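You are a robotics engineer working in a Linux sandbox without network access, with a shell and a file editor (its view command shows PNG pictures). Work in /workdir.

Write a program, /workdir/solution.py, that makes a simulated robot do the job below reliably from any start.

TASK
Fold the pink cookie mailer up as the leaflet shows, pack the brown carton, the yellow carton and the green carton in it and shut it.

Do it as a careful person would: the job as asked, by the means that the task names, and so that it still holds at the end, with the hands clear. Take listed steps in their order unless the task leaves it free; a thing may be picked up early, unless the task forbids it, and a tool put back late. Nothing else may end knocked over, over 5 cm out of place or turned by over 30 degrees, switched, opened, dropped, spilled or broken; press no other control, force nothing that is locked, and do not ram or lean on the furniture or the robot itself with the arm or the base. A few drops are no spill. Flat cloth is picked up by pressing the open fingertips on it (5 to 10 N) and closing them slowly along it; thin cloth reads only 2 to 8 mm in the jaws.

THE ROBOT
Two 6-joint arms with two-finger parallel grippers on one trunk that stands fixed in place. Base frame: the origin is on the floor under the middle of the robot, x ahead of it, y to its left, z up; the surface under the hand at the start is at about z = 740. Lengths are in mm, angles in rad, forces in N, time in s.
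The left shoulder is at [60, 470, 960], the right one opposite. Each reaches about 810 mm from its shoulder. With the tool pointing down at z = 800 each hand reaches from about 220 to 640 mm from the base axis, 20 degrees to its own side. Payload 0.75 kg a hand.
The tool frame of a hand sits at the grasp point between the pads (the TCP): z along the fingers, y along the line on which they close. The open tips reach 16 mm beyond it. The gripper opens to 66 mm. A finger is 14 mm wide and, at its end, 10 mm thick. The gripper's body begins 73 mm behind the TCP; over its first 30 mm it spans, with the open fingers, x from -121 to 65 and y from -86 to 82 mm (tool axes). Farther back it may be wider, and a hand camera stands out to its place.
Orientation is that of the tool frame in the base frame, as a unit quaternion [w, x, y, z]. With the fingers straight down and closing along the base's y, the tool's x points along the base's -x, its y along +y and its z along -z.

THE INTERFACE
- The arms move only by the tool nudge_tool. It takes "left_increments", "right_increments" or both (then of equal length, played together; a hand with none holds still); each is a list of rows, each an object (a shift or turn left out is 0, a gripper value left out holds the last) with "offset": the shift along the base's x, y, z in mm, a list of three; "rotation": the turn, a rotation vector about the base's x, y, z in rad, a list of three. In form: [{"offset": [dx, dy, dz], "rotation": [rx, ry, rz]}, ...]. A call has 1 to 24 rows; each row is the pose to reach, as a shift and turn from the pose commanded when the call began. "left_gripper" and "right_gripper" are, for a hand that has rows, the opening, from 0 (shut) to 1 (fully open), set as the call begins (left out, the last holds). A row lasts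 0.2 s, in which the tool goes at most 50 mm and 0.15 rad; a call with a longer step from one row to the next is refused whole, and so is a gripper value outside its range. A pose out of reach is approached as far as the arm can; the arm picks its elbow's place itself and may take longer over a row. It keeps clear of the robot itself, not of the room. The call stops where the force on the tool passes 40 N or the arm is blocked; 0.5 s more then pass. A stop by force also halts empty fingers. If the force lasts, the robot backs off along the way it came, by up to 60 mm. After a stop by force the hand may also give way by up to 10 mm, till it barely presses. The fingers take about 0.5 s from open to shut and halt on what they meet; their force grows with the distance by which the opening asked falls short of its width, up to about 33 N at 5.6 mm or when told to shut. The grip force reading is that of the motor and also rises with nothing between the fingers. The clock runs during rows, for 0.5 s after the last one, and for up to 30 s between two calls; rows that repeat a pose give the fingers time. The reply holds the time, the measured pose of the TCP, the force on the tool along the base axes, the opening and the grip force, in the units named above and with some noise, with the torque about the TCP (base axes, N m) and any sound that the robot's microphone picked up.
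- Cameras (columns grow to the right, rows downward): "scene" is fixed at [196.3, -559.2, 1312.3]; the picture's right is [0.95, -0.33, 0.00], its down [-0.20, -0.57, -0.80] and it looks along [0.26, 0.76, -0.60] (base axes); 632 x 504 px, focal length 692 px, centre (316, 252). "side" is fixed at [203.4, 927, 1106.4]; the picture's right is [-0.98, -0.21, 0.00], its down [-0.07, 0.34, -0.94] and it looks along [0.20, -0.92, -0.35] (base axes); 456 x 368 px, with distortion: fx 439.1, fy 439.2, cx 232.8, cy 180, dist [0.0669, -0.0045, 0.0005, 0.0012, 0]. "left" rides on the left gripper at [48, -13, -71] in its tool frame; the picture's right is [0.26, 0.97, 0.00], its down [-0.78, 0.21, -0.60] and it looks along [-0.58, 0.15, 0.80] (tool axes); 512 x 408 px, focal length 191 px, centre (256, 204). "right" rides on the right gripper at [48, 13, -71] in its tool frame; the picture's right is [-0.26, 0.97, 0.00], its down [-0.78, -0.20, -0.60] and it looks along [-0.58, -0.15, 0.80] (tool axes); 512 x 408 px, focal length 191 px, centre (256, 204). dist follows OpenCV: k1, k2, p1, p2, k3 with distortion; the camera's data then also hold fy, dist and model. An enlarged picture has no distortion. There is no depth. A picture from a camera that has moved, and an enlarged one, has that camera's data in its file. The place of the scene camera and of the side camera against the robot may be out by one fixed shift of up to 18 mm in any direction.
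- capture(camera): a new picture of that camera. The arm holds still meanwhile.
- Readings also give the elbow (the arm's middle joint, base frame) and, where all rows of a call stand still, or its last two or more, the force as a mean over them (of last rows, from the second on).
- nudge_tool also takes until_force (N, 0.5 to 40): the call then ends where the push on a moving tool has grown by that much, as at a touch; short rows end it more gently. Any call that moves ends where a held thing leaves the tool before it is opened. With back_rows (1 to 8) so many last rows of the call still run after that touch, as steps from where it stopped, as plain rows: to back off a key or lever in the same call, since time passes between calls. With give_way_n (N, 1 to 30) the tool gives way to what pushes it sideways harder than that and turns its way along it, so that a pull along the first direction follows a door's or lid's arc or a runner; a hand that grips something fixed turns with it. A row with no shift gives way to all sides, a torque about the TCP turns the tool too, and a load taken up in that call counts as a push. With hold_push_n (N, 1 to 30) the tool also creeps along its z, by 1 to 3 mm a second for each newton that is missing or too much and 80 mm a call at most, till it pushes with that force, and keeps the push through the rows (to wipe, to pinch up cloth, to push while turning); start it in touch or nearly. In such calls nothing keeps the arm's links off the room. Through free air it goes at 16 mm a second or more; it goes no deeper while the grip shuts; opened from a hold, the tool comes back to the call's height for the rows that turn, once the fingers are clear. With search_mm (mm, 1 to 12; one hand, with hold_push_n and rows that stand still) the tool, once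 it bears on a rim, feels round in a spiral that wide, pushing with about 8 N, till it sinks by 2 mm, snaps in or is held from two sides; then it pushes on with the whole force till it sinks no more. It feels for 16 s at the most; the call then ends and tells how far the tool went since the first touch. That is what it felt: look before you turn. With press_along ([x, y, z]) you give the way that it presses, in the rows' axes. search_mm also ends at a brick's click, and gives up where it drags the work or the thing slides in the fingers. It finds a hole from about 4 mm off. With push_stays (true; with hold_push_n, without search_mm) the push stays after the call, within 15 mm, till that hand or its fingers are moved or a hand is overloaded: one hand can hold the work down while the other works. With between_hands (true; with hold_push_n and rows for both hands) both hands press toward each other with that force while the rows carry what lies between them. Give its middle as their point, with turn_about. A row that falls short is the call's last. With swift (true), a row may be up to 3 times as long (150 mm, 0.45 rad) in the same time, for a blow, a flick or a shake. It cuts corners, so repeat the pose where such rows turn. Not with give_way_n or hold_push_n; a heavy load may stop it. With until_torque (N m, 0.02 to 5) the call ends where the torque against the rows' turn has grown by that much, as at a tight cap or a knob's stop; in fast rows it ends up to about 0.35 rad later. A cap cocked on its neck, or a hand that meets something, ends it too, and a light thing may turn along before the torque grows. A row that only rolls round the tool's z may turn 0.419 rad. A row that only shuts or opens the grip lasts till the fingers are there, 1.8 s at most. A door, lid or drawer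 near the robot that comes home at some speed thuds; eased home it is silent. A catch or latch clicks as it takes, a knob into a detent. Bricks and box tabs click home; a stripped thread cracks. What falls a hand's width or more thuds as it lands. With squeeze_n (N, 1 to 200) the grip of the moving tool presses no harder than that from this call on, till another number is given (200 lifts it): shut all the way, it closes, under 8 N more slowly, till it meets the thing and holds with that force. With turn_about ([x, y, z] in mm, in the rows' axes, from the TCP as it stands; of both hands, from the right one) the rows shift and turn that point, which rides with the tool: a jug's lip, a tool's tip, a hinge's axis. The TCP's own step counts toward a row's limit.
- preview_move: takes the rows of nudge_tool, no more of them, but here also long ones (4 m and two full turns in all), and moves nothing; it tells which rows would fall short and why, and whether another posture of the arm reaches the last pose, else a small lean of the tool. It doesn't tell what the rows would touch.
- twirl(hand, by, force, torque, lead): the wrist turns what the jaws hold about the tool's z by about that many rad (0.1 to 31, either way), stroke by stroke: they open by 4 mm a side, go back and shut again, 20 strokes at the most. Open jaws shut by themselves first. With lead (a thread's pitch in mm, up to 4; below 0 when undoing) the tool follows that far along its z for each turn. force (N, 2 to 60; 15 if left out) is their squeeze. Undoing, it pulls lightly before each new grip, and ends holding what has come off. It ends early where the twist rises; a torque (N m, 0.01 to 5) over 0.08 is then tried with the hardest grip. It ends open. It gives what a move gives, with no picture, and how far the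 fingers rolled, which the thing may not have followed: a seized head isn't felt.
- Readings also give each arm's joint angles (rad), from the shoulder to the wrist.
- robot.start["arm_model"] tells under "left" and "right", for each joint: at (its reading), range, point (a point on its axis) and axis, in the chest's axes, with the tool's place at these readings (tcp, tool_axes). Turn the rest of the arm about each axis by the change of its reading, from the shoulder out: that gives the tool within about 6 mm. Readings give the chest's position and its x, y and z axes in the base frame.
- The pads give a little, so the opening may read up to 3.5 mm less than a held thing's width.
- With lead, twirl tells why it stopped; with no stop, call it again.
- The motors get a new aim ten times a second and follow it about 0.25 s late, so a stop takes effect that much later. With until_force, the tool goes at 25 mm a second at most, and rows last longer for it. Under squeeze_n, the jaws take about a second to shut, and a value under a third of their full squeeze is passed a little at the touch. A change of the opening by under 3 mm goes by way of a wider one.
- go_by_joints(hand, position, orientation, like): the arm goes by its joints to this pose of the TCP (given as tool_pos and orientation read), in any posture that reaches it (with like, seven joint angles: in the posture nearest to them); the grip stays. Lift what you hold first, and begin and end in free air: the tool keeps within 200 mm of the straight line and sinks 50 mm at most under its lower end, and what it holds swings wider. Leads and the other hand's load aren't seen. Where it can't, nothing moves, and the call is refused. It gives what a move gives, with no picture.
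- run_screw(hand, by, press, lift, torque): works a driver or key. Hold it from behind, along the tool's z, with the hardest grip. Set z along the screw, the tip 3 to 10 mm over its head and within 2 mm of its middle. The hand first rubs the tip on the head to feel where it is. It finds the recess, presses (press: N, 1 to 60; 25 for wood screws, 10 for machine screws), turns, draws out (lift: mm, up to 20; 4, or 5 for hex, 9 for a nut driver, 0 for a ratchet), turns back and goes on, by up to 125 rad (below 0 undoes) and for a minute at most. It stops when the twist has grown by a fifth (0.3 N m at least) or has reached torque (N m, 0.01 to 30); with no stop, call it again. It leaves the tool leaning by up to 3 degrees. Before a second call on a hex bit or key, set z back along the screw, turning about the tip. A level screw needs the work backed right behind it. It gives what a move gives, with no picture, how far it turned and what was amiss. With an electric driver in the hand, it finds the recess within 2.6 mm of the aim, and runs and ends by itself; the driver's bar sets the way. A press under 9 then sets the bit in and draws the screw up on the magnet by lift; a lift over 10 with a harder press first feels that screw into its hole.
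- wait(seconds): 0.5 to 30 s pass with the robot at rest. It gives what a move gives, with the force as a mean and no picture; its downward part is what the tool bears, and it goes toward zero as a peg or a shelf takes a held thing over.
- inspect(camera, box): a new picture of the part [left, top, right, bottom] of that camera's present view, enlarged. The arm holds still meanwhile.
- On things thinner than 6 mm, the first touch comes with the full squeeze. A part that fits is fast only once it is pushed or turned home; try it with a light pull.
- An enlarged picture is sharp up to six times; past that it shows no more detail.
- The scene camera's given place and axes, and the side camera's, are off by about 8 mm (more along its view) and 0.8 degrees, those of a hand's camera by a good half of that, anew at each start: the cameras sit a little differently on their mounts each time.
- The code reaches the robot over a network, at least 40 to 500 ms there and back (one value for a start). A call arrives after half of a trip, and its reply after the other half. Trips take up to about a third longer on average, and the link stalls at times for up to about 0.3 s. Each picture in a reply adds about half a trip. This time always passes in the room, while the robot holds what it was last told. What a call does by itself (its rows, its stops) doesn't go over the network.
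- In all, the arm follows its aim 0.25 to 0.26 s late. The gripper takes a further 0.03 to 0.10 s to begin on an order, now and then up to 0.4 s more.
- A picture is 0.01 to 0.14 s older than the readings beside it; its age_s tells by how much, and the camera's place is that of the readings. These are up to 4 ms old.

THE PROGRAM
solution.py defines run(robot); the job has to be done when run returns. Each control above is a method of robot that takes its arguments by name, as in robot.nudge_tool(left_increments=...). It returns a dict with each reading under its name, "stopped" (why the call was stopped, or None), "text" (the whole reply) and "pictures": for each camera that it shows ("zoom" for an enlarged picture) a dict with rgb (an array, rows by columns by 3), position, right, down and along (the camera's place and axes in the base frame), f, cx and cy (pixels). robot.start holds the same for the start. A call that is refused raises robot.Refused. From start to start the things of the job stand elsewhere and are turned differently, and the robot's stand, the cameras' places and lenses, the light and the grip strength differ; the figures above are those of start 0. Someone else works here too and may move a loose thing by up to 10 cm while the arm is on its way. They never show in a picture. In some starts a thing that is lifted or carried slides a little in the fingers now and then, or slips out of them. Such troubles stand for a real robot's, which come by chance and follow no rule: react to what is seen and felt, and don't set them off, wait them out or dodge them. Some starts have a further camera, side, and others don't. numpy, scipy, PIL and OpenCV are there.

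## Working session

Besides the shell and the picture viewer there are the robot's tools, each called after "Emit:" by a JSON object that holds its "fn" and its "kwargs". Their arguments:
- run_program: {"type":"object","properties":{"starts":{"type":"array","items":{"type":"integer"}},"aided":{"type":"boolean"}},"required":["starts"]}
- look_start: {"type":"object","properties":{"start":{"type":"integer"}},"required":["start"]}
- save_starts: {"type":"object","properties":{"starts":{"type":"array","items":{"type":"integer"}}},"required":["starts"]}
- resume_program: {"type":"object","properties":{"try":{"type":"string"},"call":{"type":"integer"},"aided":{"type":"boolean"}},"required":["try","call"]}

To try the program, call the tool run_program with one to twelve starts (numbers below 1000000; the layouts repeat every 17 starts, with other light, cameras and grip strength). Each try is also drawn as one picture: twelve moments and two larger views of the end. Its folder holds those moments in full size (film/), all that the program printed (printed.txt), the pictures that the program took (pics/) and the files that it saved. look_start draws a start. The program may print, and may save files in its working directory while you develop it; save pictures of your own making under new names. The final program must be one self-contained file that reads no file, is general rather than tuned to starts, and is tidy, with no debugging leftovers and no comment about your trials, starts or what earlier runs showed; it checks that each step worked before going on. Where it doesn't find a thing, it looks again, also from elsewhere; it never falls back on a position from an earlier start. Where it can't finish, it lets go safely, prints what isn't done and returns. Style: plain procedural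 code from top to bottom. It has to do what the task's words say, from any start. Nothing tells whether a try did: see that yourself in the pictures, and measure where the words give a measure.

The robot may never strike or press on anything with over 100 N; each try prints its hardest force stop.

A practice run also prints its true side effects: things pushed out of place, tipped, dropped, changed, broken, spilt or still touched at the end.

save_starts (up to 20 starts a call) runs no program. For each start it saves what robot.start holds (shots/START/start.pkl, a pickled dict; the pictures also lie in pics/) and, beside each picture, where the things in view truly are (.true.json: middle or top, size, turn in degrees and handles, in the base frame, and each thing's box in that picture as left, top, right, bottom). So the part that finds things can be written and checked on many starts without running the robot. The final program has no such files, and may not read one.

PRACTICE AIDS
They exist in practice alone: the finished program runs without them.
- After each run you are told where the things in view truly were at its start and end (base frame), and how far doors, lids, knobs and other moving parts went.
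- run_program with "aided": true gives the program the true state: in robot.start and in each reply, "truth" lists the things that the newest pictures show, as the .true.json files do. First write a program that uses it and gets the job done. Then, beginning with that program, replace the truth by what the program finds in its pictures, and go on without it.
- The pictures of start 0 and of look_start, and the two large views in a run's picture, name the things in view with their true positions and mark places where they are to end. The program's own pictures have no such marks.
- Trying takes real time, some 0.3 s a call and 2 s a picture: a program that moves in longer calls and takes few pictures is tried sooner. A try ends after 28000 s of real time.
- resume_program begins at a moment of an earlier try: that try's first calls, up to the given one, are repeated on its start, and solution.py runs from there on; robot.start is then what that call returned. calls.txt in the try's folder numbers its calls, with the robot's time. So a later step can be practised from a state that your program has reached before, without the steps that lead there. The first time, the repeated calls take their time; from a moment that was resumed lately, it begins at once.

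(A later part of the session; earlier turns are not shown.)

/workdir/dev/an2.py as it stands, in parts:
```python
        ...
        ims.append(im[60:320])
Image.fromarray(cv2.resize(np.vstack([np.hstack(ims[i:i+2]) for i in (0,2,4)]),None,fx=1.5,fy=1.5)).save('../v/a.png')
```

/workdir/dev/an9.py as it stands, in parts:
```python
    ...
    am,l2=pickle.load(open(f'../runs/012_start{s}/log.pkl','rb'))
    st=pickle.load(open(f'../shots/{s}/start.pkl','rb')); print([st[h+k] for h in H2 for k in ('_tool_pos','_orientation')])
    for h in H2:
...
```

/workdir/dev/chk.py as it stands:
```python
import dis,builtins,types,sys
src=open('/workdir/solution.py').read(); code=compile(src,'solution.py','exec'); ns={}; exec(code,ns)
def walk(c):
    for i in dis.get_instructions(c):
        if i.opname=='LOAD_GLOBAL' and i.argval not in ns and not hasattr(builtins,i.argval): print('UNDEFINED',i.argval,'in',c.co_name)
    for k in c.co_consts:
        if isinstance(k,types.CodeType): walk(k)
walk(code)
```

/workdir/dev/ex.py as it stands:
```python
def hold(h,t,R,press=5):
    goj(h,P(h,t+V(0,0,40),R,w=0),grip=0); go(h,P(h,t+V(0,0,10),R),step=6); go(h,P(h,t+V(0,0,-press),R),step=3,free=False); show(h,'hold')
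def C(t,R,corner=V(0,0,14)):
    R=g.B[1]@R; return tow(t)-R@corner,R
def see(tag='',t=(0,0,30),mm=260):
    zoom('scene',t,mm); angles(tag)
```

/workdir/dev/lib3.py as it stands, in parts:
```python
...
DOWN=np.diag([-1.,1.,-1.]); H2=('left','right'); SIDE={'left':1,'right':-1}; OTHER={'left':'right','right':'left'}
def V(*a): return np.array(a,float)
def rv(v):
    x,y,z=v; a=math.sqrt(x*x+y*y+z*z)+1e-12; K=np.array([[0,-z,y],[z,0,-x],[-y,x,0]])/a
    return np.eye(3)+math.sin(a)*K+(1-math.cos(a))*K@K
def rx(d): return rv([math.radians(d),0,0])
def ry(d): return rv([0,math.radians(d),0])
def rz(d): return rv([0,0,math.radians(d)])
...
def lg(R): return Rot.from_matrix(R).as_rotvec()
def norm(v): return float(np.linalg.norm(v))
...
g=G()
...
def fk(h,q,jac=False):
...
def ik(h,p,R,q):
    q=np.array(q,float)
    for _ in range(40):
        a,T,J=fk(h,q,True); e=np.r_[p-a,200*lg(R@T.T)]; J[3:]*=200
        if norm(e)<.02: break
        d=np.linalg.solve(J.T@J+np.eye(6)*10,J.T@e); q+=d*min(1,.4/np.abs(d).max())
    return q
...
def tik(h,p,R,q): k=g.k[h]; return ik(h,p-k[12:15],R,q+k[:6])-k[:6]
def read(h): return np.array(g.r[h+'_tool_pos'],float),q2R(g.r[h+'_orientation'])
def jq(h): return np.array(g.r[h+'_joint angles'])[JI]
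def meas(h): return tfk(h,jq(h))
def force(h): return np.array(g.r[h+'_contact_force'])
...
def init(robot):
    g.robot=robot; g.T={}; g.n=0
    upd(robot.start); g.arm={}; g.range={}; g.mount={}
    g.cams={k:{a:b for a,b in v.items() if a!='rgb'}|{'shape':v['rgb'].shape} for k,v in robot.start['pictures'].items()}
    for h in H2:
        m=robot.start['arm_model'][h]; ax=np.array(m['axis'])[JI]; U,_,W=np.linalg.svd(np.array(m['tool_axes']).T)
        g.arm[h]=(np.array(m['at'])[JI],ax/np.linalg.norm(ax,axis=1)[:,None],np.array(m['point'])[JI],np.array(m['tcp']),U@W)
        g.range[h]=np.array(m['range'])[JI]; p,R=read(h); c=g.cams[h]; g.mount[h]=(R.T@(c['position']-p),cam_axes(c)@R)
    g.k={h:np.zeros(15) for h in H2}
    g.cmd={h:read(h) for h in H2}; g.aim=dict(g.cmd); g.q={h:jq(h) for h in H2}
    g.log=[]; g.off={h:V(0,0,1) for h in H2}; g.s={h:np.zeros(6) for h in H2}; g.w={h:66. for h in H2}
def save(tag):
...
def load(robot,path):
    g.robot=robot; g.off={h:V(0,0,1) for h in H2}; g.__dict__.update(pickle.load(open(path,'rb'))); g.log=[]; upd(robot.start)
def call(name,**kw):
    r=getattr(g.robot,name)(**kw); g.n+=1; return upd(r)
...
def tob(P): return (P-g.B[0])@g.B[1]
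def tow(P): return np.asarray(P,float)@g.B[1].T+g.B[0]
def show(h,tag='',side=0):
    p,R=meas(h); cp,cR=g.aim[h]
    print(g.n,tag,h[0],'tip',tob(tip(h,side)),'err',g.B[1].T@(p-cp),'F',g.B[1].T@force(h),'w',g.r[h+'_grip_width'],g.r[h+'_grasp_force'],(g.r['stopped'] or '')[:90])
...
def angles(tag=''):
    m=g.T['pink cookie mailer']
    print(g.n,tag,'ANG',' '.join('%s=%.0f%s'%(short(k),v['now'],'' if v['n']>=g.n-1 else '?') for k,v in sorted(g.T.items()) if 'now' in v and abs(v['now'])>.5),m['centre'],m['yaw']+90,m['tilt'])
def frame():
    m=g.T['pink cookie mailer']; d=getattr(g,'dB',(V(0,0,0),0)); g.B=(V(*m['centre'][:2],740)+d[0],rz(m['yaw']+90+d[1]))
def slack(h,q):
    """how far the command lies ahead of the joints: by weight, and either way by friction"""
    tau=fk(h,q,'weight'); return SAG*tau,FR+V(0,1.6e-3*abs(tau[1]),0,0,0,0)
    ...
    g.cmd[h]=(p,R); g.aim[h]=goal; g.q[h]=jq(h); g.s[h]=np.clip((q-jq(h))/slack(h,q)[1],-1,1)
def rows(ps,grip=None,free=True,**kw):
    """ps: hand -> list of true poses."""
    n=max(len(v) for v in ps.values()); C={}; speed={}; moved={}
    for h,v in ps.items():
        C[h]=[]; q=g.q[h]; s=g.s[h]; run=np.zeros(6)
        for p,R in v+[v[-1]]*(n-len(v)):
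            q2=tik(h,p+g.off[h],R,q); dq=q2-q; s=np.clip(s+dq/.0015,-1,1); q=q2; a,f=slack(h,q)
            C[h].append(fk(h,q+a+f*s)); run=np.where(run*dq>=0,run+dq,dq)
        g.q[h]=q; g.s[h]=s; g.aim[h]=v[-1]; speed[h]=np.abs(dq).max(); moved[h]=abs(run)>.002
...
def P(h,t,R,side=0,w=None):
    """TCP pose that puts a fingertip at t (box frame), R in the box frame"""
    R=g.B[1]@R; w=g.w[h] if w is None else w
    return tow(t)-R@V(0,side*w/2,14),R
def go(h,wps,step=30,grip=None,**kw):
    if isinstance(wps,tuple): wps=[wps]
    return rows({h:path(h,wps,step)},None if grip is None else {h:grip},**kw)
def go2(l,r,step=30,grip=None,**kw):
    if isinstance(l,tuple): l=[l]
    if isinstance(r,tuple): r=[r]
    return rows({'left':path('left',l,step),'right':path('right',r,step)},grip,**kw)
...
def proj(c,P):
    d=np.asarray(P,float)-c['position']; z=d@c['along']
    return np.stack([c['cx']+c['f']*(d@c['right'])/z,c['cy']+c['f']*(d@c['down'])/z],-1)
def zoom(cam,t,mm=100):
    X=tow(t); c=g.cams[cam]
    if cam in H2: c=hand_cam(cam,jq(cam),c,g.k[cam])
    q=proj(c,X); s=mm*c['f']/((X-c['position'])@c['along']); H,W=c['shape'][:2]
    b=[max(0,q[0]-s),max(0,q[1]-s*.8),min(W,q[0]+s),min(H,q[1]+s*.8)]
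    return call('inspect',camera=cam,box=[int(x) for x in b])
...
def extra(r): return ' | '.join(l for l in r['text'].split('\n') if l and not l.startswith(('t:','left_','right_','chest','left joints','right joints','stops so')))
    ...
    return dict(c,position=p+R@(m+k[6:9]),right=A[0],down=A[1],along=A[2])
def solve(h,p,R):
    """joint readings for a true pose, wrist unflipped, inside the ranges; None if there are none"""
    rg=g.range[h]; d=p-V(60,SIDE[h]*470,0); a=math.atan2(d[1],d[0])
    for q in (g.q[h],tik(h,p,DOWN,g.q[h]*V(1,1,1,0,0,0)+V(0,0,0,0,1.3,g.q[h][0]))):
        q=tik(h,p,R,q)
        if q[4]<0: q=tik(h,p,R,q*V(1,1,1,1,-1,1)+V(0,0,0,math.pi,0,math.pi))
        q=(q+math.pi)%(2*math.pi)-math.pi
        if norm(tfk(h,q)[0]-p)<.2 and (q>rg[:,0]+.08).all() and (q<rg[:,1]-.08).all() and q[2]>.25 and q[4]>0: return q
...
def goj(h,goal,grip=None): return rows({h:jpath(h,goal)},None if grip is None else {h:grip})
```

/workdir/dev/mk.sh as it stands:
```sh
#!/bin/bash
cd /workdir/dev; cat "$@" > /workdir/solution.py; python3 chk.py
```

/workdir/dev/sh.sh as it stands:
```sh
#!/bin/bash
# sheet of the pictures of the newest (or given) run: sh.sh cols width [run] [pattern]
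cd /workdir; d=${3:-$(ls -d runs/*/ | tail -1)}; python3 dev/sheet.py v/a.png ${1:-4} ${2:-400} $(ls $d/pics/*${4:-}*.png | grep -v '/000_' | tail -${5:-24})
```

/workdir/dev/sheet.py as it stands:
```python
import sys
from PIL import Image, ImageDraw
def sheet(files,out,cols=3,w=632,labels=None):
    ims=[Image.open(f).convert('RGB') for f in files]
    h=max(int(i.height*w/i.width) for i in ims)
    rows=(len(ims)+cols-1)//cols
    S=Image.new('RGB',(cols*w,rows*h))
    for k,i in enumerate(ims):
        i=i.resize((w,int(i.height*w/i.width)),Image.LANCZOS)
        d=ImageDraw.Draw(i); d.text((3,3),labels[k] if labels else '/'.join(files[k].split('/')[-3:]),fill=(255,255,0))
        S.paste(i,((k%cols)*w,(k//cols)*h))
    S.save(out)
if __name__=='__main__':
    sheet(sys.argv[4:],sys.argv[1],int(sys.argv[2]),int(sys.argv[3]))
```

Emit:
{"fn": "resume_program", "kwargs": {"try": "031_start12", "call": 44, "aided": true}}

```text
start 12: the program ran to its end; ended at 182 s after 24 calls; force stops 0; side effects: order box is still touched; picture: runs/034_start12/film.png
truly, at the start (base frame, mm): pink cookie mailer middle [359.0, 110.0, 741.0], turned -81.0 degrees; brown carton middle [499.0, -126.0, 754.0], turned -180.0 degrees; pink cookie mailer inside top [363.0, 111.0, 743.0], turned -81.0 degrees; yellow carton middle [381.0, -163.0, 754.0], turned 39.0 degrees; green carton middle [273.0, -218.0, 754.0], turned 24.0 degrees; orange star disc middle [368.0, -436.0, 760.0], turned -90.0 degrees; blue clover disc middle [448.0, -436.0, 760.0], turned -90.0 degrees; pink cookie mailer right inner wall middle [386.0, -74.0, 741.0], turned to -0.0 degrees (shut 90.0, open 0.0); wooden disc rest middle [368.0, -436.0, 749.0], turned -90.0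 degrees; yellow flower disc middle [288.0, -436.0, 760.0], turned -90.0 degrees; pink cookie mailer right wall top middle [382.0, -43.0, 741.0], turned to -0.0 degrees (shut 90.0, open 0.0); pink cookie mailer front wall middle [279.0, 99.0, 741.0], turned to 0.0 degrees (shut 90.0, open 0.0); red press knob middle [543.0, -436.0, 754.0], turned -90.0 degrees; pink cookie mailer left front ear middle [264.0, 210.0, 741.0], turned to -0.0 degrees (shut 90.0, open 0.0); pink cookie mailer right outer wall middle [377.0, -11.0, 741.0], turned to -0.0 degrees (shut 90.0, open 0.0); pink cookie mailer right front ear middle [297.0, -12.0, 741.0], turned to -0.0 degrees (shut 90.0, open 0.0)
truly, at the end (base frame, mm): pink cookie mailer middle [360.0, 115.0, 741.0], turned -81.0 degrees; brown carton middle [499.0, -126.0, 754.0], turned -180.0 degrees; pink cookie mailer inside top [364.0, 116.0, 743.0], turned -81.0 degrees; yellow carton middle [381.0, -163.0, 754.0], turned 39.0 degrees; green carton middle [273.0, -218.0, 754.0], turned 24.0 degrees; pink cookie mailer back wall middle [440.0, 127.0, 741.0], turned to 0.0 degrees (shut 90.0, open 0.0); pink cookie mailer left outer wall middle [342.0, 236.0, 741.0], turned to 0.0 degrees (shut 90.0, open 0.0); pink cookie mailer front wall middle [281.0, 103.0, 742.0], turned to 0.0 degrees (shut 90.0, open 0.0); pink cookie mailer left back ear middle [421.0, 238.0, 741.0], turned to 0.0 degrees (shut 90.0, open 0.0); pink cookie mailer lid middle [518.0, 139.0, 742.0], turned to 0.3 degrees (shut 90.0, open 0.0); pink cookie mailer left wall top middle [337.0, 268.0, 742.0], turned to -0.0 degrees (shut 90.0, open 0.0); pink cookie mailer left front ear middle [265.0, 214.0, 742.0], turned to 0.0 degrees (shut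 90.0, open 0.0); pink cookie mailer right back ear middle [455.0, 16.0, 742.0], turned to 0.0 degrees (shut 90.0, open 0.0); pink cookie mailer right outer wall middle [379.0, -6.0, 742.0], turned to 0.0 degrees (shut 90.0, open 0.0); pink cookie mailer left lid wing middle [502.0, 241.0, 742.0], turned to 0.9 degrees (shut 90.0, open 0.0); pink cookie mailer right front ear middle [299.0, -8.0, 742.0], turned to -0.0 degrees (shut 90.0, open 0.0)
truly, parts that move: pink cookie mailer right inner wall turns from 90 (shut) to 0 (open) degrees: -0 at the start, -0 to -0 on the way, -0 at the end; pink cookie mailer right wall top turns from 90 (shut) to 0 (open) degrees: -0 at the start, -0 to -0 on the way, -0 at the end; pink cookie mailer front wall turns from 90 (shut) to 0 (open) degrees: 0 at the start, 0 to 0 on the way, 0 at the end; pink cookie mailer left front ear turns from 90 (shut) to 0 (open) degrees: -0 at the start, -0 to -0 on the way, 0 at the end; pink cookie mailer right outer wall turns from 90 (shut) to 0 (open) degrees: -0 at the start, -0 to -0 on the way, 0 at the end; pink cookie mailer right front ear turns from 90 (shut) to 0 (open) degrees: -0 at the start, -0 to -0 on the way, -0 at the end; pink cookie mailer left inner wall turns from 90 (shut) to 0 (open) degrees: -0 at the start, -0 to -0 on the way, -0 at the end; pink cookie mailer left wall top turns from 90 (shut) to 0 (open) degrees: -0 at the start, -0 to -0 on the way, -0 at the end
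47 hold r tip [26.6 34.6  7.6] err [ 1.4  4.3 14.4] F [-1.8 -3.9  8.9] w 0.1 26.0 
48  ANG  [360.0, 114.0, 741.0] 8.0 0
52 push l tip [198.1 112.9   3.2] err [6.  4.  2.7] F [11.  -3.9 -2.6] w 0.1 26.2 
53 lift8 l tip [191.9 109.5  19.3] err [1.9 0.8 0.5] F [-0.5  0.2 -3.5] w 0.1 25.8 
54  ANG llw=1 [360.0, 115.0, 741.0] 9.0 0
55 lift16 l tip [185.3 109.8  36.3] err [-0.1  1.4 -0.2] F [-2.   0.7 -3. ] w 0.1 26.3 
56  ANG llw=1 [360.0, 115.0, 741.0] 9.0 0
57 lift30 l tip [174.7 109.5  65.2] err [3.1 1.6 0.1] F [ 1.   0.3 -2.7] w 0.1 26.4 
58  ANG llw=1 [360.0, 115.0, 741.0] 9.0 0
59 lift45 l tip [150.8 107.6  89.8] err [ 1.2  0.1 -0.9] F [ 4.2 -2.5 -1.7] w 0.1 25.9 
60  ANG llw=1 [360.0, 115.0, 741.0] 9.0 0
61 lift60 l tip [122.8 106.4 111.2] err [ 1.  -0.5  1.5] F [ 5.8 -4.2 -1.9] w 0.1 25.5 
62  ANG llw=1 [360.0, 115.0, 741.0] 9.0 0
63 lift75 l tip [ 91.3 106.8 121.1] err [1.  0.4 0.4] F [ 4.3 -3.5 -1.1] w 0.1 25.4 
64  ANG llw=1 [360.0, 115.0, 741.0] 9.0 0
64  r tip [25.  32.1  7.9] err [ 1.8  5.2 14.7] F [-0.6 -0.8  8.9] w 0.1 25.9 
66  ANG llw=1 [360.0, 115.0, 741.0] 9.0 0
68  ANG llw=1 [360.0, 115.0, 741.0] 9.0 0
```

```bash
cd /workdir; dev/sh.sh 3 480 "" zoom 9
```

```text
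(no output)
```

View /workdir/v/a.png

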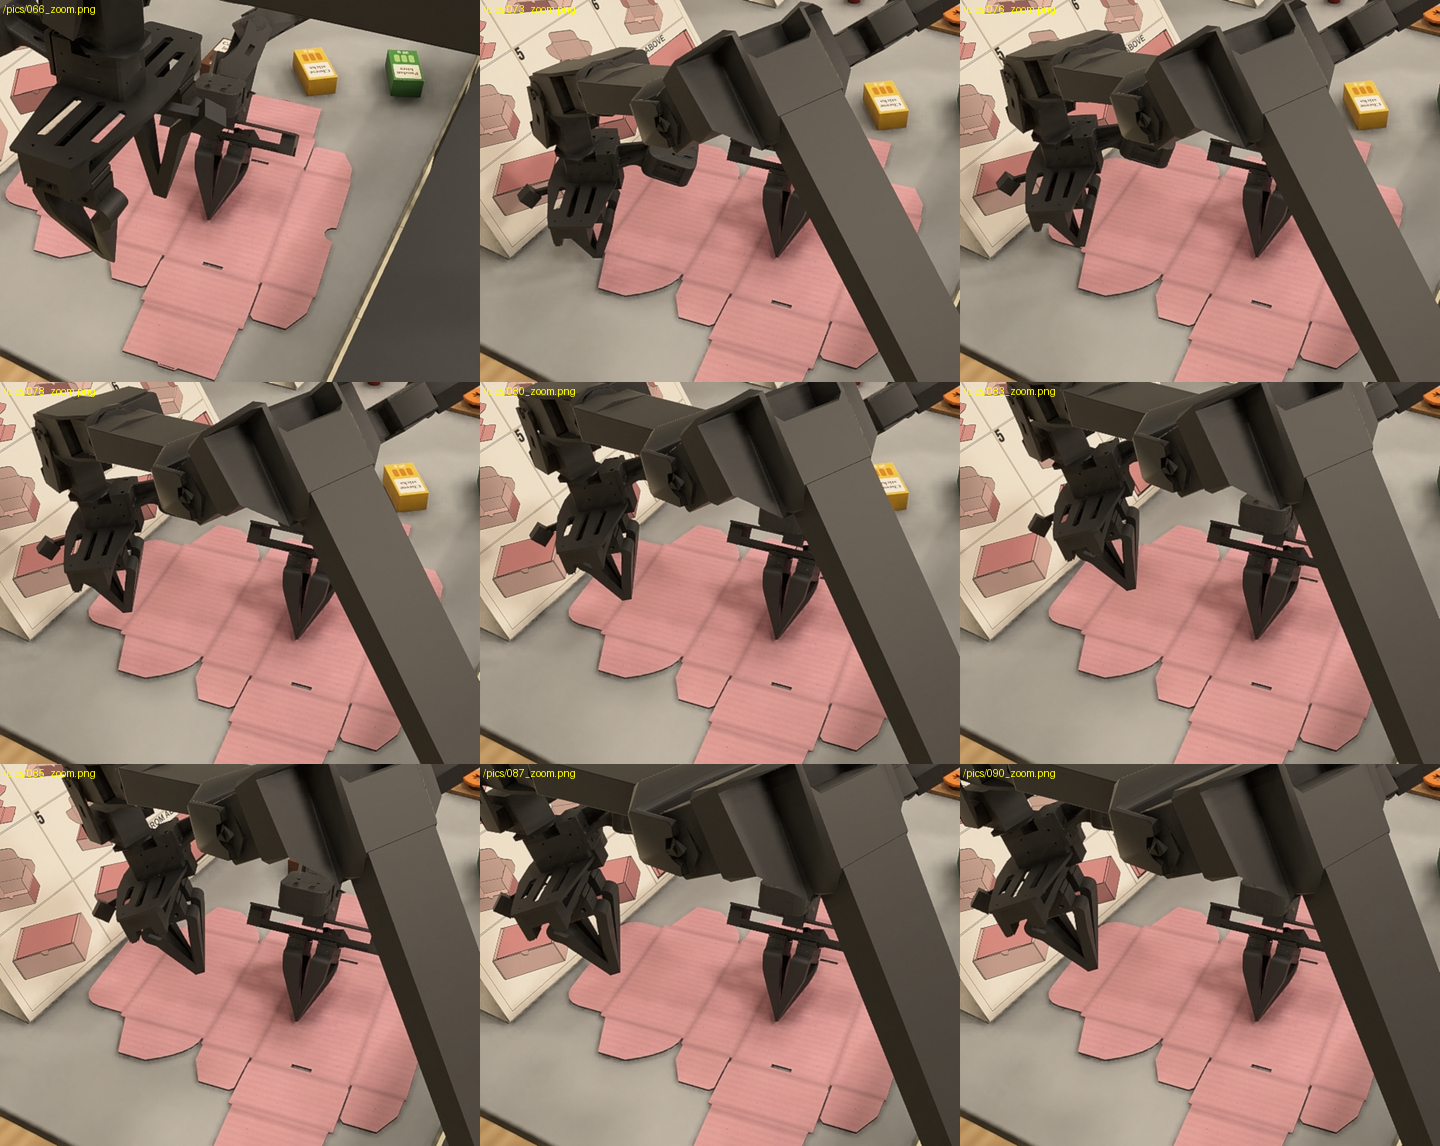

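```bash
cd /workdir/dev; cat > e.py <<'E'
def main(robot):
    load(robot,'/workdir/runs/031_start12/state_cal.pkl'); data=[]; g.tolerate=1
    cfg={'left':[(V(330,350,740),rz(-90)@DOWN),(V(480,330,740),rz(-160)@DOWN),(V(400,340,740),rx(-40)@rz(-90)@DOWN),(V(300,360,740),ry(-30)@DOWN)],
         'right':[(V(350,-290,740),rx(40)@rz(90)@DOWN),(V(480,-230,740),rx(20)@DOWN),(V(450,-30,740),rx(35)@rz(90)@DOWN),(V(420,-260,740),DOWN)]}
    for i in range(4):
        for h in H2:
            t,R=cfg[h][i]; goj(h,(t+V(0,0,60)-R[:,2]*14,R),grip=0)
        def both(d,**k): go2(*[(cfg[h][i][0]+d-cfg[h][i][1][:,2]*14,cfg[h][i][1]) for h in H2],**k)
        both(V(0,0,12),step=6)
        for d in [V(0,0,-2),V(0,0,-6),V(0,0,-10),V(4,0,-10),V(-4,0,-10),V(0,4,-10),V(0,-4,-10),V(0,0,-10),V(0,0,-4)]:
            both(d,step=3,free=False)
            for h in H2: data.append((i,h,d,ik(h,*g.cmd[h],g.q[h]),jq(h),np.r_[force(h),g.r[h+'_wrist_torque']],g.s[h],g.r['stopped']))
        both(V(0,0,70),step=10)
    pickle.dump((g.arm,data),open('data.pkl','wb'))
E
./mk.sh lib3.py model.py vis1.py cal2.py ex.py e.py
```

```text
(no output)
```

Emit:
{"fn": "resume_program", "kwargs": {"try": "031_start12", "call": 44, "aided": false}}

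```text
start 12: the program ran to its end; ended at 244 s after 53 calls; force stops 9, the hardest at 50 N; side effects: none; picture: runs/035_start12/film.png
truly, at the start (base frame, mm): pink cookie mailer middle [359.0, 110.0, 741.0], turned -81.0 degrees; brown carton middle [499.0, -126.0, 754.0], turned -180.0 degrees; pink cookie mailer inside top [363.0, 111.0, 743.0], turned -81.0 degrees; yellow carton middle [381.0, -163.0, 754.0], turned 39.0 degrees; green carton middle [273.0, -218.0, 754.0], turned 24.0 degrees; orange star disc middle [368.0, -436.0, 760.0], turned -90.0 degrees; blue clover disc middle [448.0, -436.0, 760.0], turned -90.0 degrees; pink cookie mailer right inner wall middle [386.0, -74.0, 741.0], turned to -0.0 degrees (shut 90.0, open 0.0); wooden disc rest middle [368.0, -436.0, 749.0], turned -90.0 degrees; yellow flower disc middle [288.0, -436.0, 760.0], turned -90.0 degrees; pink cookie mailer right wall top middle [382.0, -43.0, 741.0], turned to -0.0 degrees (shut 90.0, open 0.0); pink cookie mailer front wall middle [279.0, 99.0, 741.0], turned to 0.0 degrees (shut 90.0, open 0.0); red press knob middle [543.0, -436.0, 754.0], turned -90.0 degrees; pink cookie mailer left front ear middle [264.0, 210.0, 741.0], turned to -0.0 degrees (shut 90.0, open 0.0); pink cookie mailer right outer wall middle [377.0, -11.0, 741.0], turned to -0.0 degrees (shut 90.0, open 0.0); pink cookie mailer right front ear middle [297.0, -12.0, 741.0], turned to -0.0 degrees (shut 90.0, open 0.0)
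truly, at the end (base frame, mm): pink cookie mailer middle [359.0, 110.0, 741.0], turned -81.0 degrees; brown carton middle [499.0, -126.0, 754.0], turned -180.0 degrees; pink cookie mailer inside top [363.0, 111.0, 743.0], turned -81.0 degrees; yellow carton middle [381.0, -163.0, 754.0], turned 39.0 degrees; green carton middle [273.0, -218.0, 754.0], turned 24.0 degrees; pink cookie mailer left inner wall middle [331.0, 295.0, 741.0], turned to -0.0 degrees (shut 90.0, open 0.0); pink cookie mailer left wall top middle [336.0, 264.0, 741.0], turned to -0.0 degrees (shut 90.0, open 0.0); pink cookie mailer left outer wall middle [340.0, 232.0, 741.0], turned to -0.0 degrees (shut 90.0, open 0.0); pink cookie mailer left front ear middle [264.0, 210.0, 741.0], turned to -0.0 degrees (shut 90.0, open 0.0); blue clover disc middle [448.0, -436.0, 760.0], turned -90.0 degrees; pink cookie mailer right inner wall middle [386.0, -74.0, 741.0], turned to -0.0 degrees (shut 90.0, open 0.0); orange star disc middle [368.0, -436.0, 760.0], turned -90.0 degrees; pink cookie mailer left back ear middle [420.0, 233.0, 741.0], turned to 0.0 degrees (shut 90.0, open 0.0); wooden disc rest middle [368.0, -436.0, 749.0], turned -90.0 degrees; pink cookie mailer right wall top middle [382.0, -43.0, 741.0], turned to -0.0 degrees (shut 90.0, open 0.0); red press knob middle [543.0, -436.0, 754.0], turned -90.0 degrees
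truly, parts that move: pink cookie mailer right inner wall turns from 90 (shut) to 0 (open) degrees: -0 at the start, -0 to -0 on the way, -0 at the end; pink cookie mailer right wall top turns from 90 (shut) to 0 (open) degrees: -0 at the start, -0 to -0 on the way, -0 at the end; pink cookie mailer front wall turns from 90 (shut) to 0 (open) degrees: 0 at the start, 0 to 0 on the way, 0 at the end; pink cookie mailer left front ear turns from 90 (shut) to 0 (open) degrees: -0 at the start, -0 to -0 on the way, -0 at the end; pink cookie mailer right outer wall turns from 90 (shut) to 0 (open) degrees: -0 at the start, -0 to -0 on the way, -0 at the end; pink cookie mailer right front ear turns from 90 (shut) to 0 (open) degrees: -0 at the start, -0 to -0 on the way, -0 at the end; pink cookie mailer left inner wall turns from 90 (shut) to 0 (open) degrees: -0 at the start, -0 to -0 on the way, -0 at the end; pink cookie mailer left wall top turns from 90 (shut) to 0 (open) degrees: -0 at the start, -0 to -0 on the way, -0 at the end
he stop); the commanded pose is now the measured one
STOP stopped in row 5 (left hand): the force on the tool passed its limit at 46 N (the readings are from after the stop); the commanded pose is now the measured one
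   > stopped in row 6 (left hand): the force on the tool passed its limit at 50 N (the readings are from after the stop); the commanded pose is now the measured one
STOP stopped in row 6 (left hand): the force on the tool passed its limit at 50 N (the readings are from after the stop); the commanded pose is now the measured one
   > stopped in row 6 (right hand): the force on the tool passed its limit at 40 N (the readings are from after the stop); the commanded pose is now the measured one
STOP stopped in row 6 (right hand): the force on the tool passed its limit at 40 N (the readings are from after the stop); the commanded pose is now the measured one
   > stopped in row 6 (left hand): the force on the tool passed its limit at 44 N (the readings are from after the stop); the commanded pose is now the measured one
STOP stopped in row 6 (left hand): the force on the tool passed its limit at 44 N (the readings are from after the stop); the commanded pose is now the measured one
   > stopped in row 2 (left hand): the force on the tool passed its limit at 43 N (the readings are from after the stop); the commanded pose is now the measured one
STOP stopped in row 2 (left hand): the force on the tool passed its limit at 43 N (the readings are from after the stop); the commanded pose is now the measured one
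   > stopped in row 6 (left hand): the force on the tool passed its limit at 40 N (the readings are from after the stop); the commanded pose is now the measured one
STOP stopped in row 6 (left hand): the force on the tool passed its limit at 40 N (the readings are from after the stop); the commanded pose is now the measured one
   > stopped in row 3 (left hand): the force on the tool passed its limit at 45 N (the readings are from after the stop); the commanded pose is now the measured one
STOP stopped in row 3 (left hand): the force on the tool passed its limit at 45 N (the readings are from after the stop); the commanded pose is now the measured one
   > left hand out of reach, approached as far as the arm can: row 4 (row 4: joint 6 at its end (1 is at the shoulder); short by 5.0 mm and 0.017 rad)
   > left hand out of reach, approached as far as the arm can: row 1 (row 1: joint 6 at its end (1 is at the shoulder); short by 4.0 mm and 0.0 rad)
```

```bash
cd /workdir/dev; cat > an13.py <<'E'
import sys,glob
exec(open('lib3.py').read())
g.arm,D=pickle.load(open(sorted(glob.glob('../runs/*/data.pkl'))[-1],'rb'))
E=[];T=[];S=[]
for i,h,d,qc,q,w,s,st in D:
    a,f=slack(h,q); p,R,J=fk(h,q,True); e=(qc-q-a); tau=-(J.T@(w*V(1,1,1,1000,1000,1000)))/1000
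    if i<2 and h=='right' or i==1: print(i,h[0],d,np.round(e*1000),w[:3],w[3:]*100,tau,J[:3]@e,st or '')
    E.append(e*1000);T.append(tau)
E=np.array(E);T=np.array(T)
for j in range(6):
    c=(E[:,j]@T[:,j])/(T[:,j]@T[:,j]); print(j,'%.1f mrad/Nm res %.1f of %.1f'%(c,(E[:,j]-c*T[:,j]).std(),E[:,j].std()))
E
python3 an13.py
```

```text
0 r [ 0.  0. -2.] [  1.  35. -14.  10. -13.  -5.] [-14.1 -10.9  28.4] [-19.  15.   0.] [ 0.6  5.4 -3.9  1.1 -3.  -0.1] [  1.3  -1.1 -10.1] 
0 r [ 0.  0. -6.] [-1. 14.  2.  1. -2. -2.] [1.2 0.2 0. ] [-9. -4. -8.] [ 0.2  0.3  0.6 -0.2  0.2 -0. ] [-3.3 -1.  -4.7] stopped in row 2 (right hand): the force on the tool passed its limit at 41 N (the readings are from after the stop); the commanded pose is now the measured one
0 r [  0.   0. -10.] [ 1. 15.  2. -0. -2.  0.] [-1.3 -0.2  1.1] [5. 1. 0.] [-0.2  0.1 -0.5  0.1 -0.3 -0. ] [-4.  -0.7 -5.1] stopped in row 5 (left hand): the force on the tool passed its limit at 44 N (the readings are from after the stop); the commanded pose is now the measured one
0 r [  4.   0. -10.] [-0. 15.  3. -2. -3.  1.] [0.1 0.6 1.2] [ 4. -1.  4.] [-0.2  0.4  0.2 -0.1 -0.2  0. ] [-4.2 -1.3 -5.4] stopped in row 5 (left hand): the force on the tool passed its limit at 46 N (the readings are from after the stop); the commanded pose is now the measured one
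0 r [ -4.   0. -10.] [-1. 14.  2. -5. -1.  2.] [-1.9 -2.4  4.7] [-14.   3.  -8.] [ 0.4  1.  -0.5  0.1 -0.2 -0.1] [-4.1 -1.3 -5. ] stopped in row 6 (left hand): the force on the tool passed its limit at 50 N (the readings are from after the stop); the commanded pose is now the measured one
0 r [  0.   4. -10.] [ 0. 16.  3. -3. -2.  2.] [-0.5  0.1  0.3] [-1. -2.  1.] [-0.1  0.  -0.2  0.1 -0.1  0. ] [-4.8 -1.2 -6. ] stopped in row 6 (right hand): the force on the tool passed its limit at 40 N (the readings are from after the stop); the commanded pose is now the measured one
0 r [  0.  -4. -10.] [-1. 15.  3.  1. -3. -2.] [-1.2 -1.2  2.7] [-17.   2.  -3.] [ 0.2  0.5 -0.3  0.1 -0.1 -0. ] [-4.  -1.5 -5.5] stopped in row 6 (left hand): the force on the tool passed its limit at 44 N (the readings are from after the stop); the commanded pose is now the measured one
0 r [  0.   0. -10.] [ 13.  53.  -4. -13. -18.  -1.] [-5.5 -6.3 24.1] [10. 11. -3.] [ 0.9  6.2 -0.1 -0.1 -2.5 -0.1] [-11.2  -0.6 -18.8] 
0 r [ 0.  0. -4.] [ 6.  4. 13. -5. -3. -6.] [ 5.7 -2.9 -0.4] [ 8.  0. -1.] [ 1.9  0.9  2.2 -0.5  0.9 -0. ] [-7.9  0.  -3.5] 
1 l [ 0.  0. -2.] [ 10.  23.  19. -22. -18.  26.] [-1.7  2.2  5.3] [ 9. 12.  3.] [ 0.7  1.7  0.   0.3 -0.7 -0. ] [ -8.6   1.7 -13.9] 
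1 r [ 0.  0. -2.] [ -2.  29.  20.  36. -30. -34.] [-7.2 -4.6 10.3] [-12.   8.   3.] [ 0.1  3.1 -1.   0.1 -1.5  0. ] [ -6.8  -1.3 -17.1] 
1 l [ 0.  0. -6.] [ 10.  32.  16. -22. -27.  26.] [-6.7  3.7 12.3] [14. 10.  6.] [ 0.7  3.7 -0.7  0.3 -1.8 -0.1] [ -7.7   1.3 -17.4] 
1 r [ 0.  0. -6.] [  0.  38.  15.  38. -37. -35.] [-11.   -8.9  18.1] [-28.  29.   3.] [ 1.   5.6 -1.4  0.4 -2.5 -0.1] [ -5.7  -0.  -20.1] 
1 l [  0.   0. -10.] [ 10.  39.  15. -22. -36.  26.] [-15.9   6.8  23.1] [16. -4.  4.] [ 0.7  6.5 -2.3  0.3 -3.6 -0. ] [ -6.8   0.9 -20.3] 
1 r [  0.   0. -10.] [  0.  45.  13.  39. -42. -38.] [-16.6 -11.3  23.8] [-31.  33.   6.] [ 0.6  7.  -2.4  0.4 -3.7 -0. ] [ -5.4  -0.2 -23.3] 
1 l [  4.   0. -10.] [  2.  39.   5. -24. -38.  18.] [-22.1   6.1  25.2] [20. -8.  6.] [-0.4  6.3 -4.1 -0.1 -4.8 -0.1] [ -1.5   3.1 -18.4] 
1 r [  4.   0. -10.] [ -6.  49.   6.  30. -42. -35.] [-22.8 -11.1  26. ] [-22.  12. -18.] [-0.7  7.2 -3.9  0.  -4.7 -0.2] [ -1.7  -3.1 -23.6] 
1 l [ -4.   0. -10.] [ 14.   3.  23. -25. -22.  30.] [1.9 1.3 7.6] [12. 22. 10.] [ 0.9  3.3  1.9  0.3 -0.  -0.1] [-5.8 -0.9 -6. ] 
1 r [ -4.   0. -10.] [  4.   8.  29.  32. -35. -28.] [-1.7 -3.2 11.5] [-17.  34.  11.] [ 0.8  4.6  1.3 -0.  -0.7 -0. ] [-6.6  1.  -9.3] 
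1 l [  0.   4. -10.] [ -2.  36.  14. -27. -30.  16.] [-13.4   1.   18.1] [12. -8.  7.] [-1.3  5.3 -1.5 -0.4 -2.7 -0.1] [ -5.1   6.6 -18.9] 
1 r [  0.   4. -10.] [  8.  49.   4.  26. -33. -23.] [-20.3 -15.5  26.9] [-31.  16. -20.] [ 1.7  7.6 -3.5  0.6 -4.2 -0.2] [ -6.4   2.7 -23.1] 
1 l [  0.  -4. -10.] [ 20.  38.   7. -22. -33.  29.] [-17.6   8.9  23.1] [16. -6.  9.] [ 1.4  6.  -3.2  0.5 -4.1 -0.1] [ -5.3  -4.1 -18.2] 
1 r [  0.  -4. -10.] [-12.   7.  28.  31. -32. -40.] [-2.1  0.7 10.1] [-12.  26.  -8.] [-0.7  4.2  1.5 -0.6 -0.6 -0.2] [-2.6 -5.5 -8.7] 
1 l [  0.   0. -10.] [  5.   3.  20. -22. -34.  16.] [-4.5  1.7  9.6] [20. 23. 11.] [ 0.2  2.9 -0.3  0.1 -1.3 -0.1] [-1.8  1.5 -5.8] 
1 r [  0.   0. -10.] [  1.  48.   6.  24. -28. -23.] [-15.9  -9.8  24.3] [-21.  32.  -3.] [ 0.2  7.6 -1.8  0.1 -3.4 -0.1] [ -6.2  -1.1 -23.7] 
1 l [ 0.  0. -4.] [  7. -10.  19. -27. -11.  28.] [ 0.5 -0.5  2. ] [ 2. -9.  1.] [-0.1  1.1  0.8 -0.   0.2 -0. ] [-3.1  2.   0.2] 
1 r [ 0.  0. -4.] [  0.  -2.  16.  22. -20. -19.] [-3.2 -2.   6. ] [ -6.   0. -11.] [ 0.2  2.1 -0.  -0.1 -0.6 -0.1] [-1.6  0.8 -1.8] 
0 5.7 mrad/Nm res 7.5 of 9.2
1 7.7 mrad/Nm res 35.5 of 31.6
2 1.5 mrad/Nm res 10.6 of 11.6
3 25.6 mrad/Nm res 73.6 of 74.2
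4 7.7 mrad/Nm res 38.2 of 40.6
5 101.3 mrad/Nm res 80.6 of 81.9
```

```bash
cd /workdir/dev; python3 - <<'E'
s=open('lib3.py').read()
a=s.index("def rows("); b=s.index("def P(h")
s=s[:a]+'''GIVE=V(8,3.5,3.5,8,6.5,15)*1e-6
NOF=np.zeros(3)
def full(w): return w if len(w)==3 else (*w,NOF)
def rows(ps,grip=None,free=True,**kw):
    """ps: hand -> list of (true place, axes, force to exert)."""
    n=max(len(v) for v in ps.values()); C={}; speed={}; moved={}
    for h,v in ps.items():
        C[h]=[]; q=g.q[h]; s=g.s[h]; run=np.zeros(6); v=[full(w) for w in v]; bent=q+g.bend[h]
        for p,R,f in v+[v[-1]]*(n-len(v)):
            q=tik(h,p+g.off[h],R,q); J=fk(h,q,True)[2]; g.bend[h]=GIVE*(J.T@np.r_[f,np.cross(R[:,2]*14,f)])
            dq=q+g.bend[h]-bent; bent=bent+dq; s=np.clip(s+dq/.0015,-1,1); a,d=slack(h,q)
            C[h].append(fk(h,bent+a+d*s)); run=np.where(run*dq>=0,run+dq,dq)
        g.q[h]=q; g.s[h]=s; g.aim[h]=v[-1][:2]; g.f[h]=v[-1][2]; speed[h]=np.abs(dq).max(); moved[h]=abs(run)>.002
    D={h:[] for h in C}
    for i in range(n):
        a={h:(C[h][i-1] if i else g.cmd[h],C[h][i]) for h in C}; m=max(len(line(*a[h],48,.145)) for h in C)
        for h in C: D[h]+=line(*a[h],n=m)
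    C=D
    for i in range(0,len(C[h]),24):
        a={}
        for h,v in C.items():
            v=v[i:i+24]; p0,R0=g.cmd[h]
            a[h+'_increments']=[{'offset':(p-p0).tolist(),'rotation':lg(R@R0.T).tolist()} for p,R,_ in v]
            if grip and h in grip: a[h+'_gripper']=grip[h]/66; g.w[h]=grip[h]
            g.cmd[h]=v[-1][:2]
        r=call('nudge_tool',**a,**kw)
        x=extra(r)
        if x: print('   >',x[:300])
        if r['stopped']:
            for h in H2: g.cmd[h]=read(h); g.aim[h]=meas(h); g.q[h]=jq(h); g.s[h]=np.zeros(6); g.bend[h]=np.zeros(6); g.f[h]=NOF
            if 'until_force' not in kw and not getattr(g,'tolerate',0): raise SystemError(r['stopped'])
            return r
    for h in ps:
        fr=(free is True or bool(free and h in free)) and not g.f[h].any()
        g.log.append((g.n,h,fr,g.q[h],jq(h),g.s[h],speed[h],moved[h],g.off[h].copy(),np.r_[force(h),g.r[h+'_wrist_torque']]))
        if fr and speed[h]<.02 and moved[h][:3].any(): g.off[h]=np.clip(g.off[h]+.5*np.clip(g.aim[h][0]-meas(h)[0],-4,4),-12,12)
    return r
def line(a,b,step=30,turn=.11,n=None):
    a,b=full(a),full(b); w=lg(b[1]@a[1].T); n=n or max(1,math.ceil((norm(b[0]-a[0])+norm(b[2]-a[2])*.7)/step),math.ceil(norm(w)/turn))
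    return [(a[0]+(b[0]-a[0])*k/n,rv(w*k/n)@a[1],a[2]+(b[2]-a[2])*k/n) for k in range(1,n+1)]
def path(h,wps,step=30):
    out=[];a=(*g.aim[h],g.f[h])
    for b in wps: out+=line(a,b,step); a=b
    return out
'''+s[b:]
s=s.replace("g.off={h:V(0,0,1) for h in H2}","g.off={h:V(0,0,1) for h in H2}; g.f={h:NOF for h in H2}; g.bend={h:np.zeros(6) for h in H2}")
s=s.replace("def solve(h,p,R):","def solve(h,p,R,f=None):")
open('lib3.py','w').write(s)
E
cat > ex.py <<'E'
def C(t,R,corner=V(0,0,14),f=NOF):
    R=g.B[1]@R; return tow(t)-R@corner,R,g.B[1]@f
def low(R):
    """the lowest corner of the shut fingertips"""
    return V(-7*np.sign(R[2,0])*(abs(R[2,0])>.03),-9.7*np.sign(R[2,1])*(abs(R[2,1])>.03),14)
def at(h,c): p,R=meas(h); return tob(p+R@c)
def hold(h,t,R,press=15):
    c=low(R); t=V(*t[:2],3.3)
    goj(h,C(t+V(0,0,40),R,c),grip=0); go(h,C(t+V(0,0,8),R,c),step=6); go(h,[C(t,R,c),C(t,R,c,V(0,0,-press))],step=3,free=False); show(h,'hold')
def see(tag='',t=(0,0,30),mm=260):
    zoom('scene',t,mm); angles(tag)
def catch(h,e,d,R,c,push=8):
    """bring corner c against the edge at e (outward normal d)"""
    Z=V(0,0,1); e=V(*e[:2],1)
    goj(h,C(e+d*10+Z*40,R,c),grip=0); go(h,C(e+d*9+Z*8,R,c),step=6); go(h,C(e+d*7+Z*3,R,c),step=2)
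    go(h,[C(e+d*6,R,c,-Z*1.5),C(e,R,c,-Z*1.5),C(e-d*1.5,R,c,-Z*3-d*push)],step=2,free=False); show(h,'push')
    return at(h,c)*V(1,1,0)+Z
E
cat > e.py <<'E'
def main(robot):
    load(robot,'/workdir/runs/031_start12/state_cal.pkl')
    hold('right',V(25,30,5),rx(40)@rz(90)@DOWN,15); see(); frame()
    h='left'; d=V(.938,.346,0); e=V(192,109,0); R=rz(-160)@DOWN; c=V(-7,0,14); H=V(51.4,0,1)
    e=catch(h,e,d,R,c); print(e)
    a0=0
    for a in (8,16,30,45,60,75):
        go(h,[C(H+ry(-b)@(e-d*(1+b*.05)-H),ry(b*.3)@R,c,ry(-b)@(-d*8+V(0,0,1.5))) for b in np.linspace(a0,a,5)[1:]],step=3,free=False); a0=a; show(h,'lift%d'%a); see('',(100,0,50))
    show('right'); p,R=g.aim[h]; go(h,(p+g.B[1]@V(30,60,40),R)); see('',(100,0,50)); call('wait',seconds=10); see('',(100,0,50))
E
./mk.sh lib3.py model.py vis1.py cal2.py ex.py e.py
```

```text
(no output)
```

Emit:
{"fn": "resume_program", "kwargs": {"try": "031_start12", "call": 44, "aided": true}}

```text
start 12: the program ran to its end; ended at 127 s after 1 calls; force stops 0; side effects: none; picture: runs/036_start12/film.png
truly, at the start (base frame, mm): pink cookie mailer middle [359.0, 110.0, 741.0], turned -81.0 degrees; brown carton middle [499.0, -126.0, 754.0], turned -180.0 degrees; pink cookie mailer inside top [363.0, 111.0, 743.0], turned -81.0 degrees; yellow carton middle [381.0, -163.0, 754.0], turned 39.0 degrees; green carton middle [273.0, -218.0, 754.0], turned 24.0 degrees; orange star disc middle [368.0, -436.0, 760.0], turned -90.0 degrees; blue clover disc middle [448.0, -436.0, 760.0], turned -90.0 degrees; pink cookie mailer right inner wall middle [386.0, -74.0, 741.0], turned to -0.0 degrees (shut 90.0, open 0.0); wooden disc rest middle [368.0, -436.0, 749.0], turned -90.0 degrees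; yellow flower disc middle [288.0, -436.0, 760.0], turned -90.0 degrees; pink cookie mailer right wall top middle [382.0, -43.0, 741.0], turned to -0.0 degrees (shut 90.0, open 0.0); pink cookie mailer front wall middle [279.0, 99.0, 741.0], turned to 0.0 degrees (shut 90.0, open 0.0); red press knob middle [543.0, -436.0, 754.0], turned -90.0 degrees; pink cookie mailer left front ear middle [264.0, 210.0, 741.0], turned to -0.0 degrees (shut 90.0, open 0.0); pink cookie mailer right outer wall middle [377.0, -11.0, 741.0], turned to -0.0 degrees (shut 90.0, open 0.0); pink cookie mailer right front ear middle [297.0, -12.0, 741.0], turned to -0.0 degrees (shut 90.0, open 0.0)
truly, at the end (base frame, mm): pink cookie mailer middle [359.0, 110.0, 741.0], turned -81.0 degrees; brown carton middle [499.0, -126.0, 754.0], turned -180.0 degrees; pink cookie mailer inside top [363.0, 111.0, 743.0], turned -81.0 degrees; yellow carton middle [381.0, -163.0, 754.0], turned 39.0 degrees; green carton middle [273.0, -218.0, 754.0], turned 24.0 degrees; orange star disc middle [368.0, -436.0, 760.0], turned -90.0 degrees; yellow flower disc middle [288.0, -436.0, 760.0], turned -90.0 degrees; wooden disc rest middle [368.0, -436.0, 749.0], turned -90.0 degrees; pink cookie mailer left inner wall middle [331.0, 295.0, 741.0], turned to -0.0 degrees (shut 90.0, open 0.0); blue clover disc middle [448.0, -436.0, 760.0], turned -90.0 degrees; pink cookie mailer left wall top middle [336.0, 264.0, 741.0], turned to -0.0 degrees (shut 90.0, open 0.0); pink cookie mailer left outer wall middle [340.0, 232.0, 741.0], turned to -0.0 degrees (shut 90.0, open 0.0); clear press barrel middle [498.0, -516.0, 787.0], turned -90.0 degrees; press foot ring middle [328.0, -561.0, 752.0], turned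 -90.0 degrees; pink cookie mailer left back ear middle [420.0, 233.0, 741.0], turned to 0.0 degrees (shut 90.0, open 0.0); pink cookie mailer left front ear middle [264.0, 210.0, 741.0], turned to -0.0 degrees (shut 90.0, open 0.0)
truly, parts that move: pink cookie mailer right inner wall turns from 90 (shut) to 0 (open) degrees: -0 at the start, -0 to -0 on the way, -0 at the end; pink cookie mailer right wall top turns from 90 (shut) to 0 (open) degrees: -0 at the start, -0 to -0 on the way, -0 at the end; pink cookie mailer front wall turns from 90 (shut) to 0 (open) degrees: 0 at the start, 0 to 0 on the way, 0 at the end; pink cookie mailer left front ear turns from 90 (shut) to 0 (open) degrees: -0 at the start, -0 to -0 on the way, -0 at the end; pink cookie mailer right outer wall turns from 90 (shut) to 0 (open) degrees: -0 at the start, -0 to -0 on the way, -0 at the end; pink cookie mailer right front ear turns from 90 (shut) to 0 (open) degrees: -0 at the start, -0 to -0 on the way, -0 at the end; pink cookie mailer left inner wall turns from 90 (shut) to 0 (open) degrees: -0 at the start, -0 to -0 on the way, -0 at the end; pink cookie mailer left wall top turns from 90 (shut) to 0 (open) degrees: -0 at the start, -0 to -0 on the way, -0 at the end
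ABORT out of reach right [387.6 134.2 800.3]
44  l tip [ -1.4 279.  251.4] err [-2.2  1.1 -2.9] F [-0.9 -0.2  0.3] w 65.7 0.2 
44  r tip [-104.5 -475.4  255.7] err [-3.   0.1  1.5] F [4.1 1.5 0.9] w 66.0 0.0 
45 abort ANG  [359.0, 110.0, 741.0] 9.0 0
```

```bash
cd /workdir/dev; cat > top2.py <<'E'
import json,sys
exec(open('lib3.py').read()); exec(open('model.py').read())
tiles=[]
for s in range(17):
    st=pickle.load(open(f'../shots/{s}/start.pkl','rb')); c=st['pictures']['scene']
    ys,xs=np.meshgrid(np.arange(520,-600,-2.6),np.arange(760,120,-2.6)); X=np.stack([xs,ys,xs*0+740],-1)
    c={k:np.array(v) for k,v in c.items()}; q=proj(c,X).astype(np.float32); im=cv2.remap(c['rgb'],q[...,0],q[...,1],cv2.INTER_LINEAR)[...,::-1].copy()
    px=lambda x,y:(int((520-y)/2.6),int((760-x)/2.6))
    for x in (200,400,550): cv2.line(im,px(x,520),px(x,-600),(0,255,255),1)
    for y in (300,0,-300): cv2.line(im,px(760,y),px(120,y),(0,255,255),1)
    import glob
    T={}
    for f in glob.glob(f'../shots/{s}/**/*.true.json',recursive=True):
        d=json.load(open(f)); d=d if isinstance(d,list) else d.get('things',d)
        for t in d: T[t['name']]=t
    print(s,[(k[0],*map(int,v['centre'][:2])) for k,v in T.items() if 'carton' in k and 'centre' in v],'|',sorted([tuple(map(int,v['centre'][1::-1])) for k,v in T.items() if 'carton' not in k and 'mailer' not in k and 'centre' in v and v['centre'][1]<0])[-2:])
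    cv2.putText(im,str(s),(5,25),0,.9,(0,0,255),2); tiles.append(im)
tiles+=[tiles[0]*0]*3
cv2.imwrite('../v/a.png',np.vstack([np.hstack(tiles[i:i+4]) for i in range(0,20,4)]))
E
python3 top2.py
```

```text
0 [('b', 331, -70), ('y', 350, -159), ('g', 485, -68)] | []
1 [('b', 279, -114), ('y', 332, -209), ('g', 393, -110)] | []
2 [('b', 571, -67), ('y', 465, -67), ('g', 393, -176)] | []
3 [('b', 339, -88), ('y', 408, -190), ('g', 527, 6)] | []
4 [('b', 392, -70), ('y', 255, -121), ('g', 455, -194)] | [(-336, 368), (-336, 368)]
5 [('b', 431, -146), ('y', 532, -99), ('g', 478, -259)] | []
6 [('b', 436, -183), ('y', 506, -85), ('g', 548, -205)] | []
7 [('b', 500, -305), ('y', 470, -45), ('g', 506, -183)] | []
8 [('b', 342, -130), ('y', 573, -59), ('g', 549, -219)] | []
9 [('b', 323, -202), ('y', 525, -94), ('g', 419, -224)] | []
10 [('b', 432, -102), ('y', 346, -223), ('g', 592, -113)] | [(-436, 368), (-436, 448)]
11 [('b', 344, -197), ('y', 542, -311), ('g', 402, -107)] | []
12 [('b', 499, -126), ('y', 381, -163), ('g', 273, -218)] | [(-436, 448), (-436, 543)]
13 [('b', 333, -163), ('y', 443, -192), ('g', 592, -176)] | []
14 [('b', 431, -188), ('y', 548, -126), ('g', 317, -140)] | []
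15 [('b', 436, -82), ('y', 402, -206), ('g', 568, -25)] | [(-336, 368), (-336, 448)]
16 [('b', 506, -246), ('y', 422, -128), ('g', 465, 33)] | []
```

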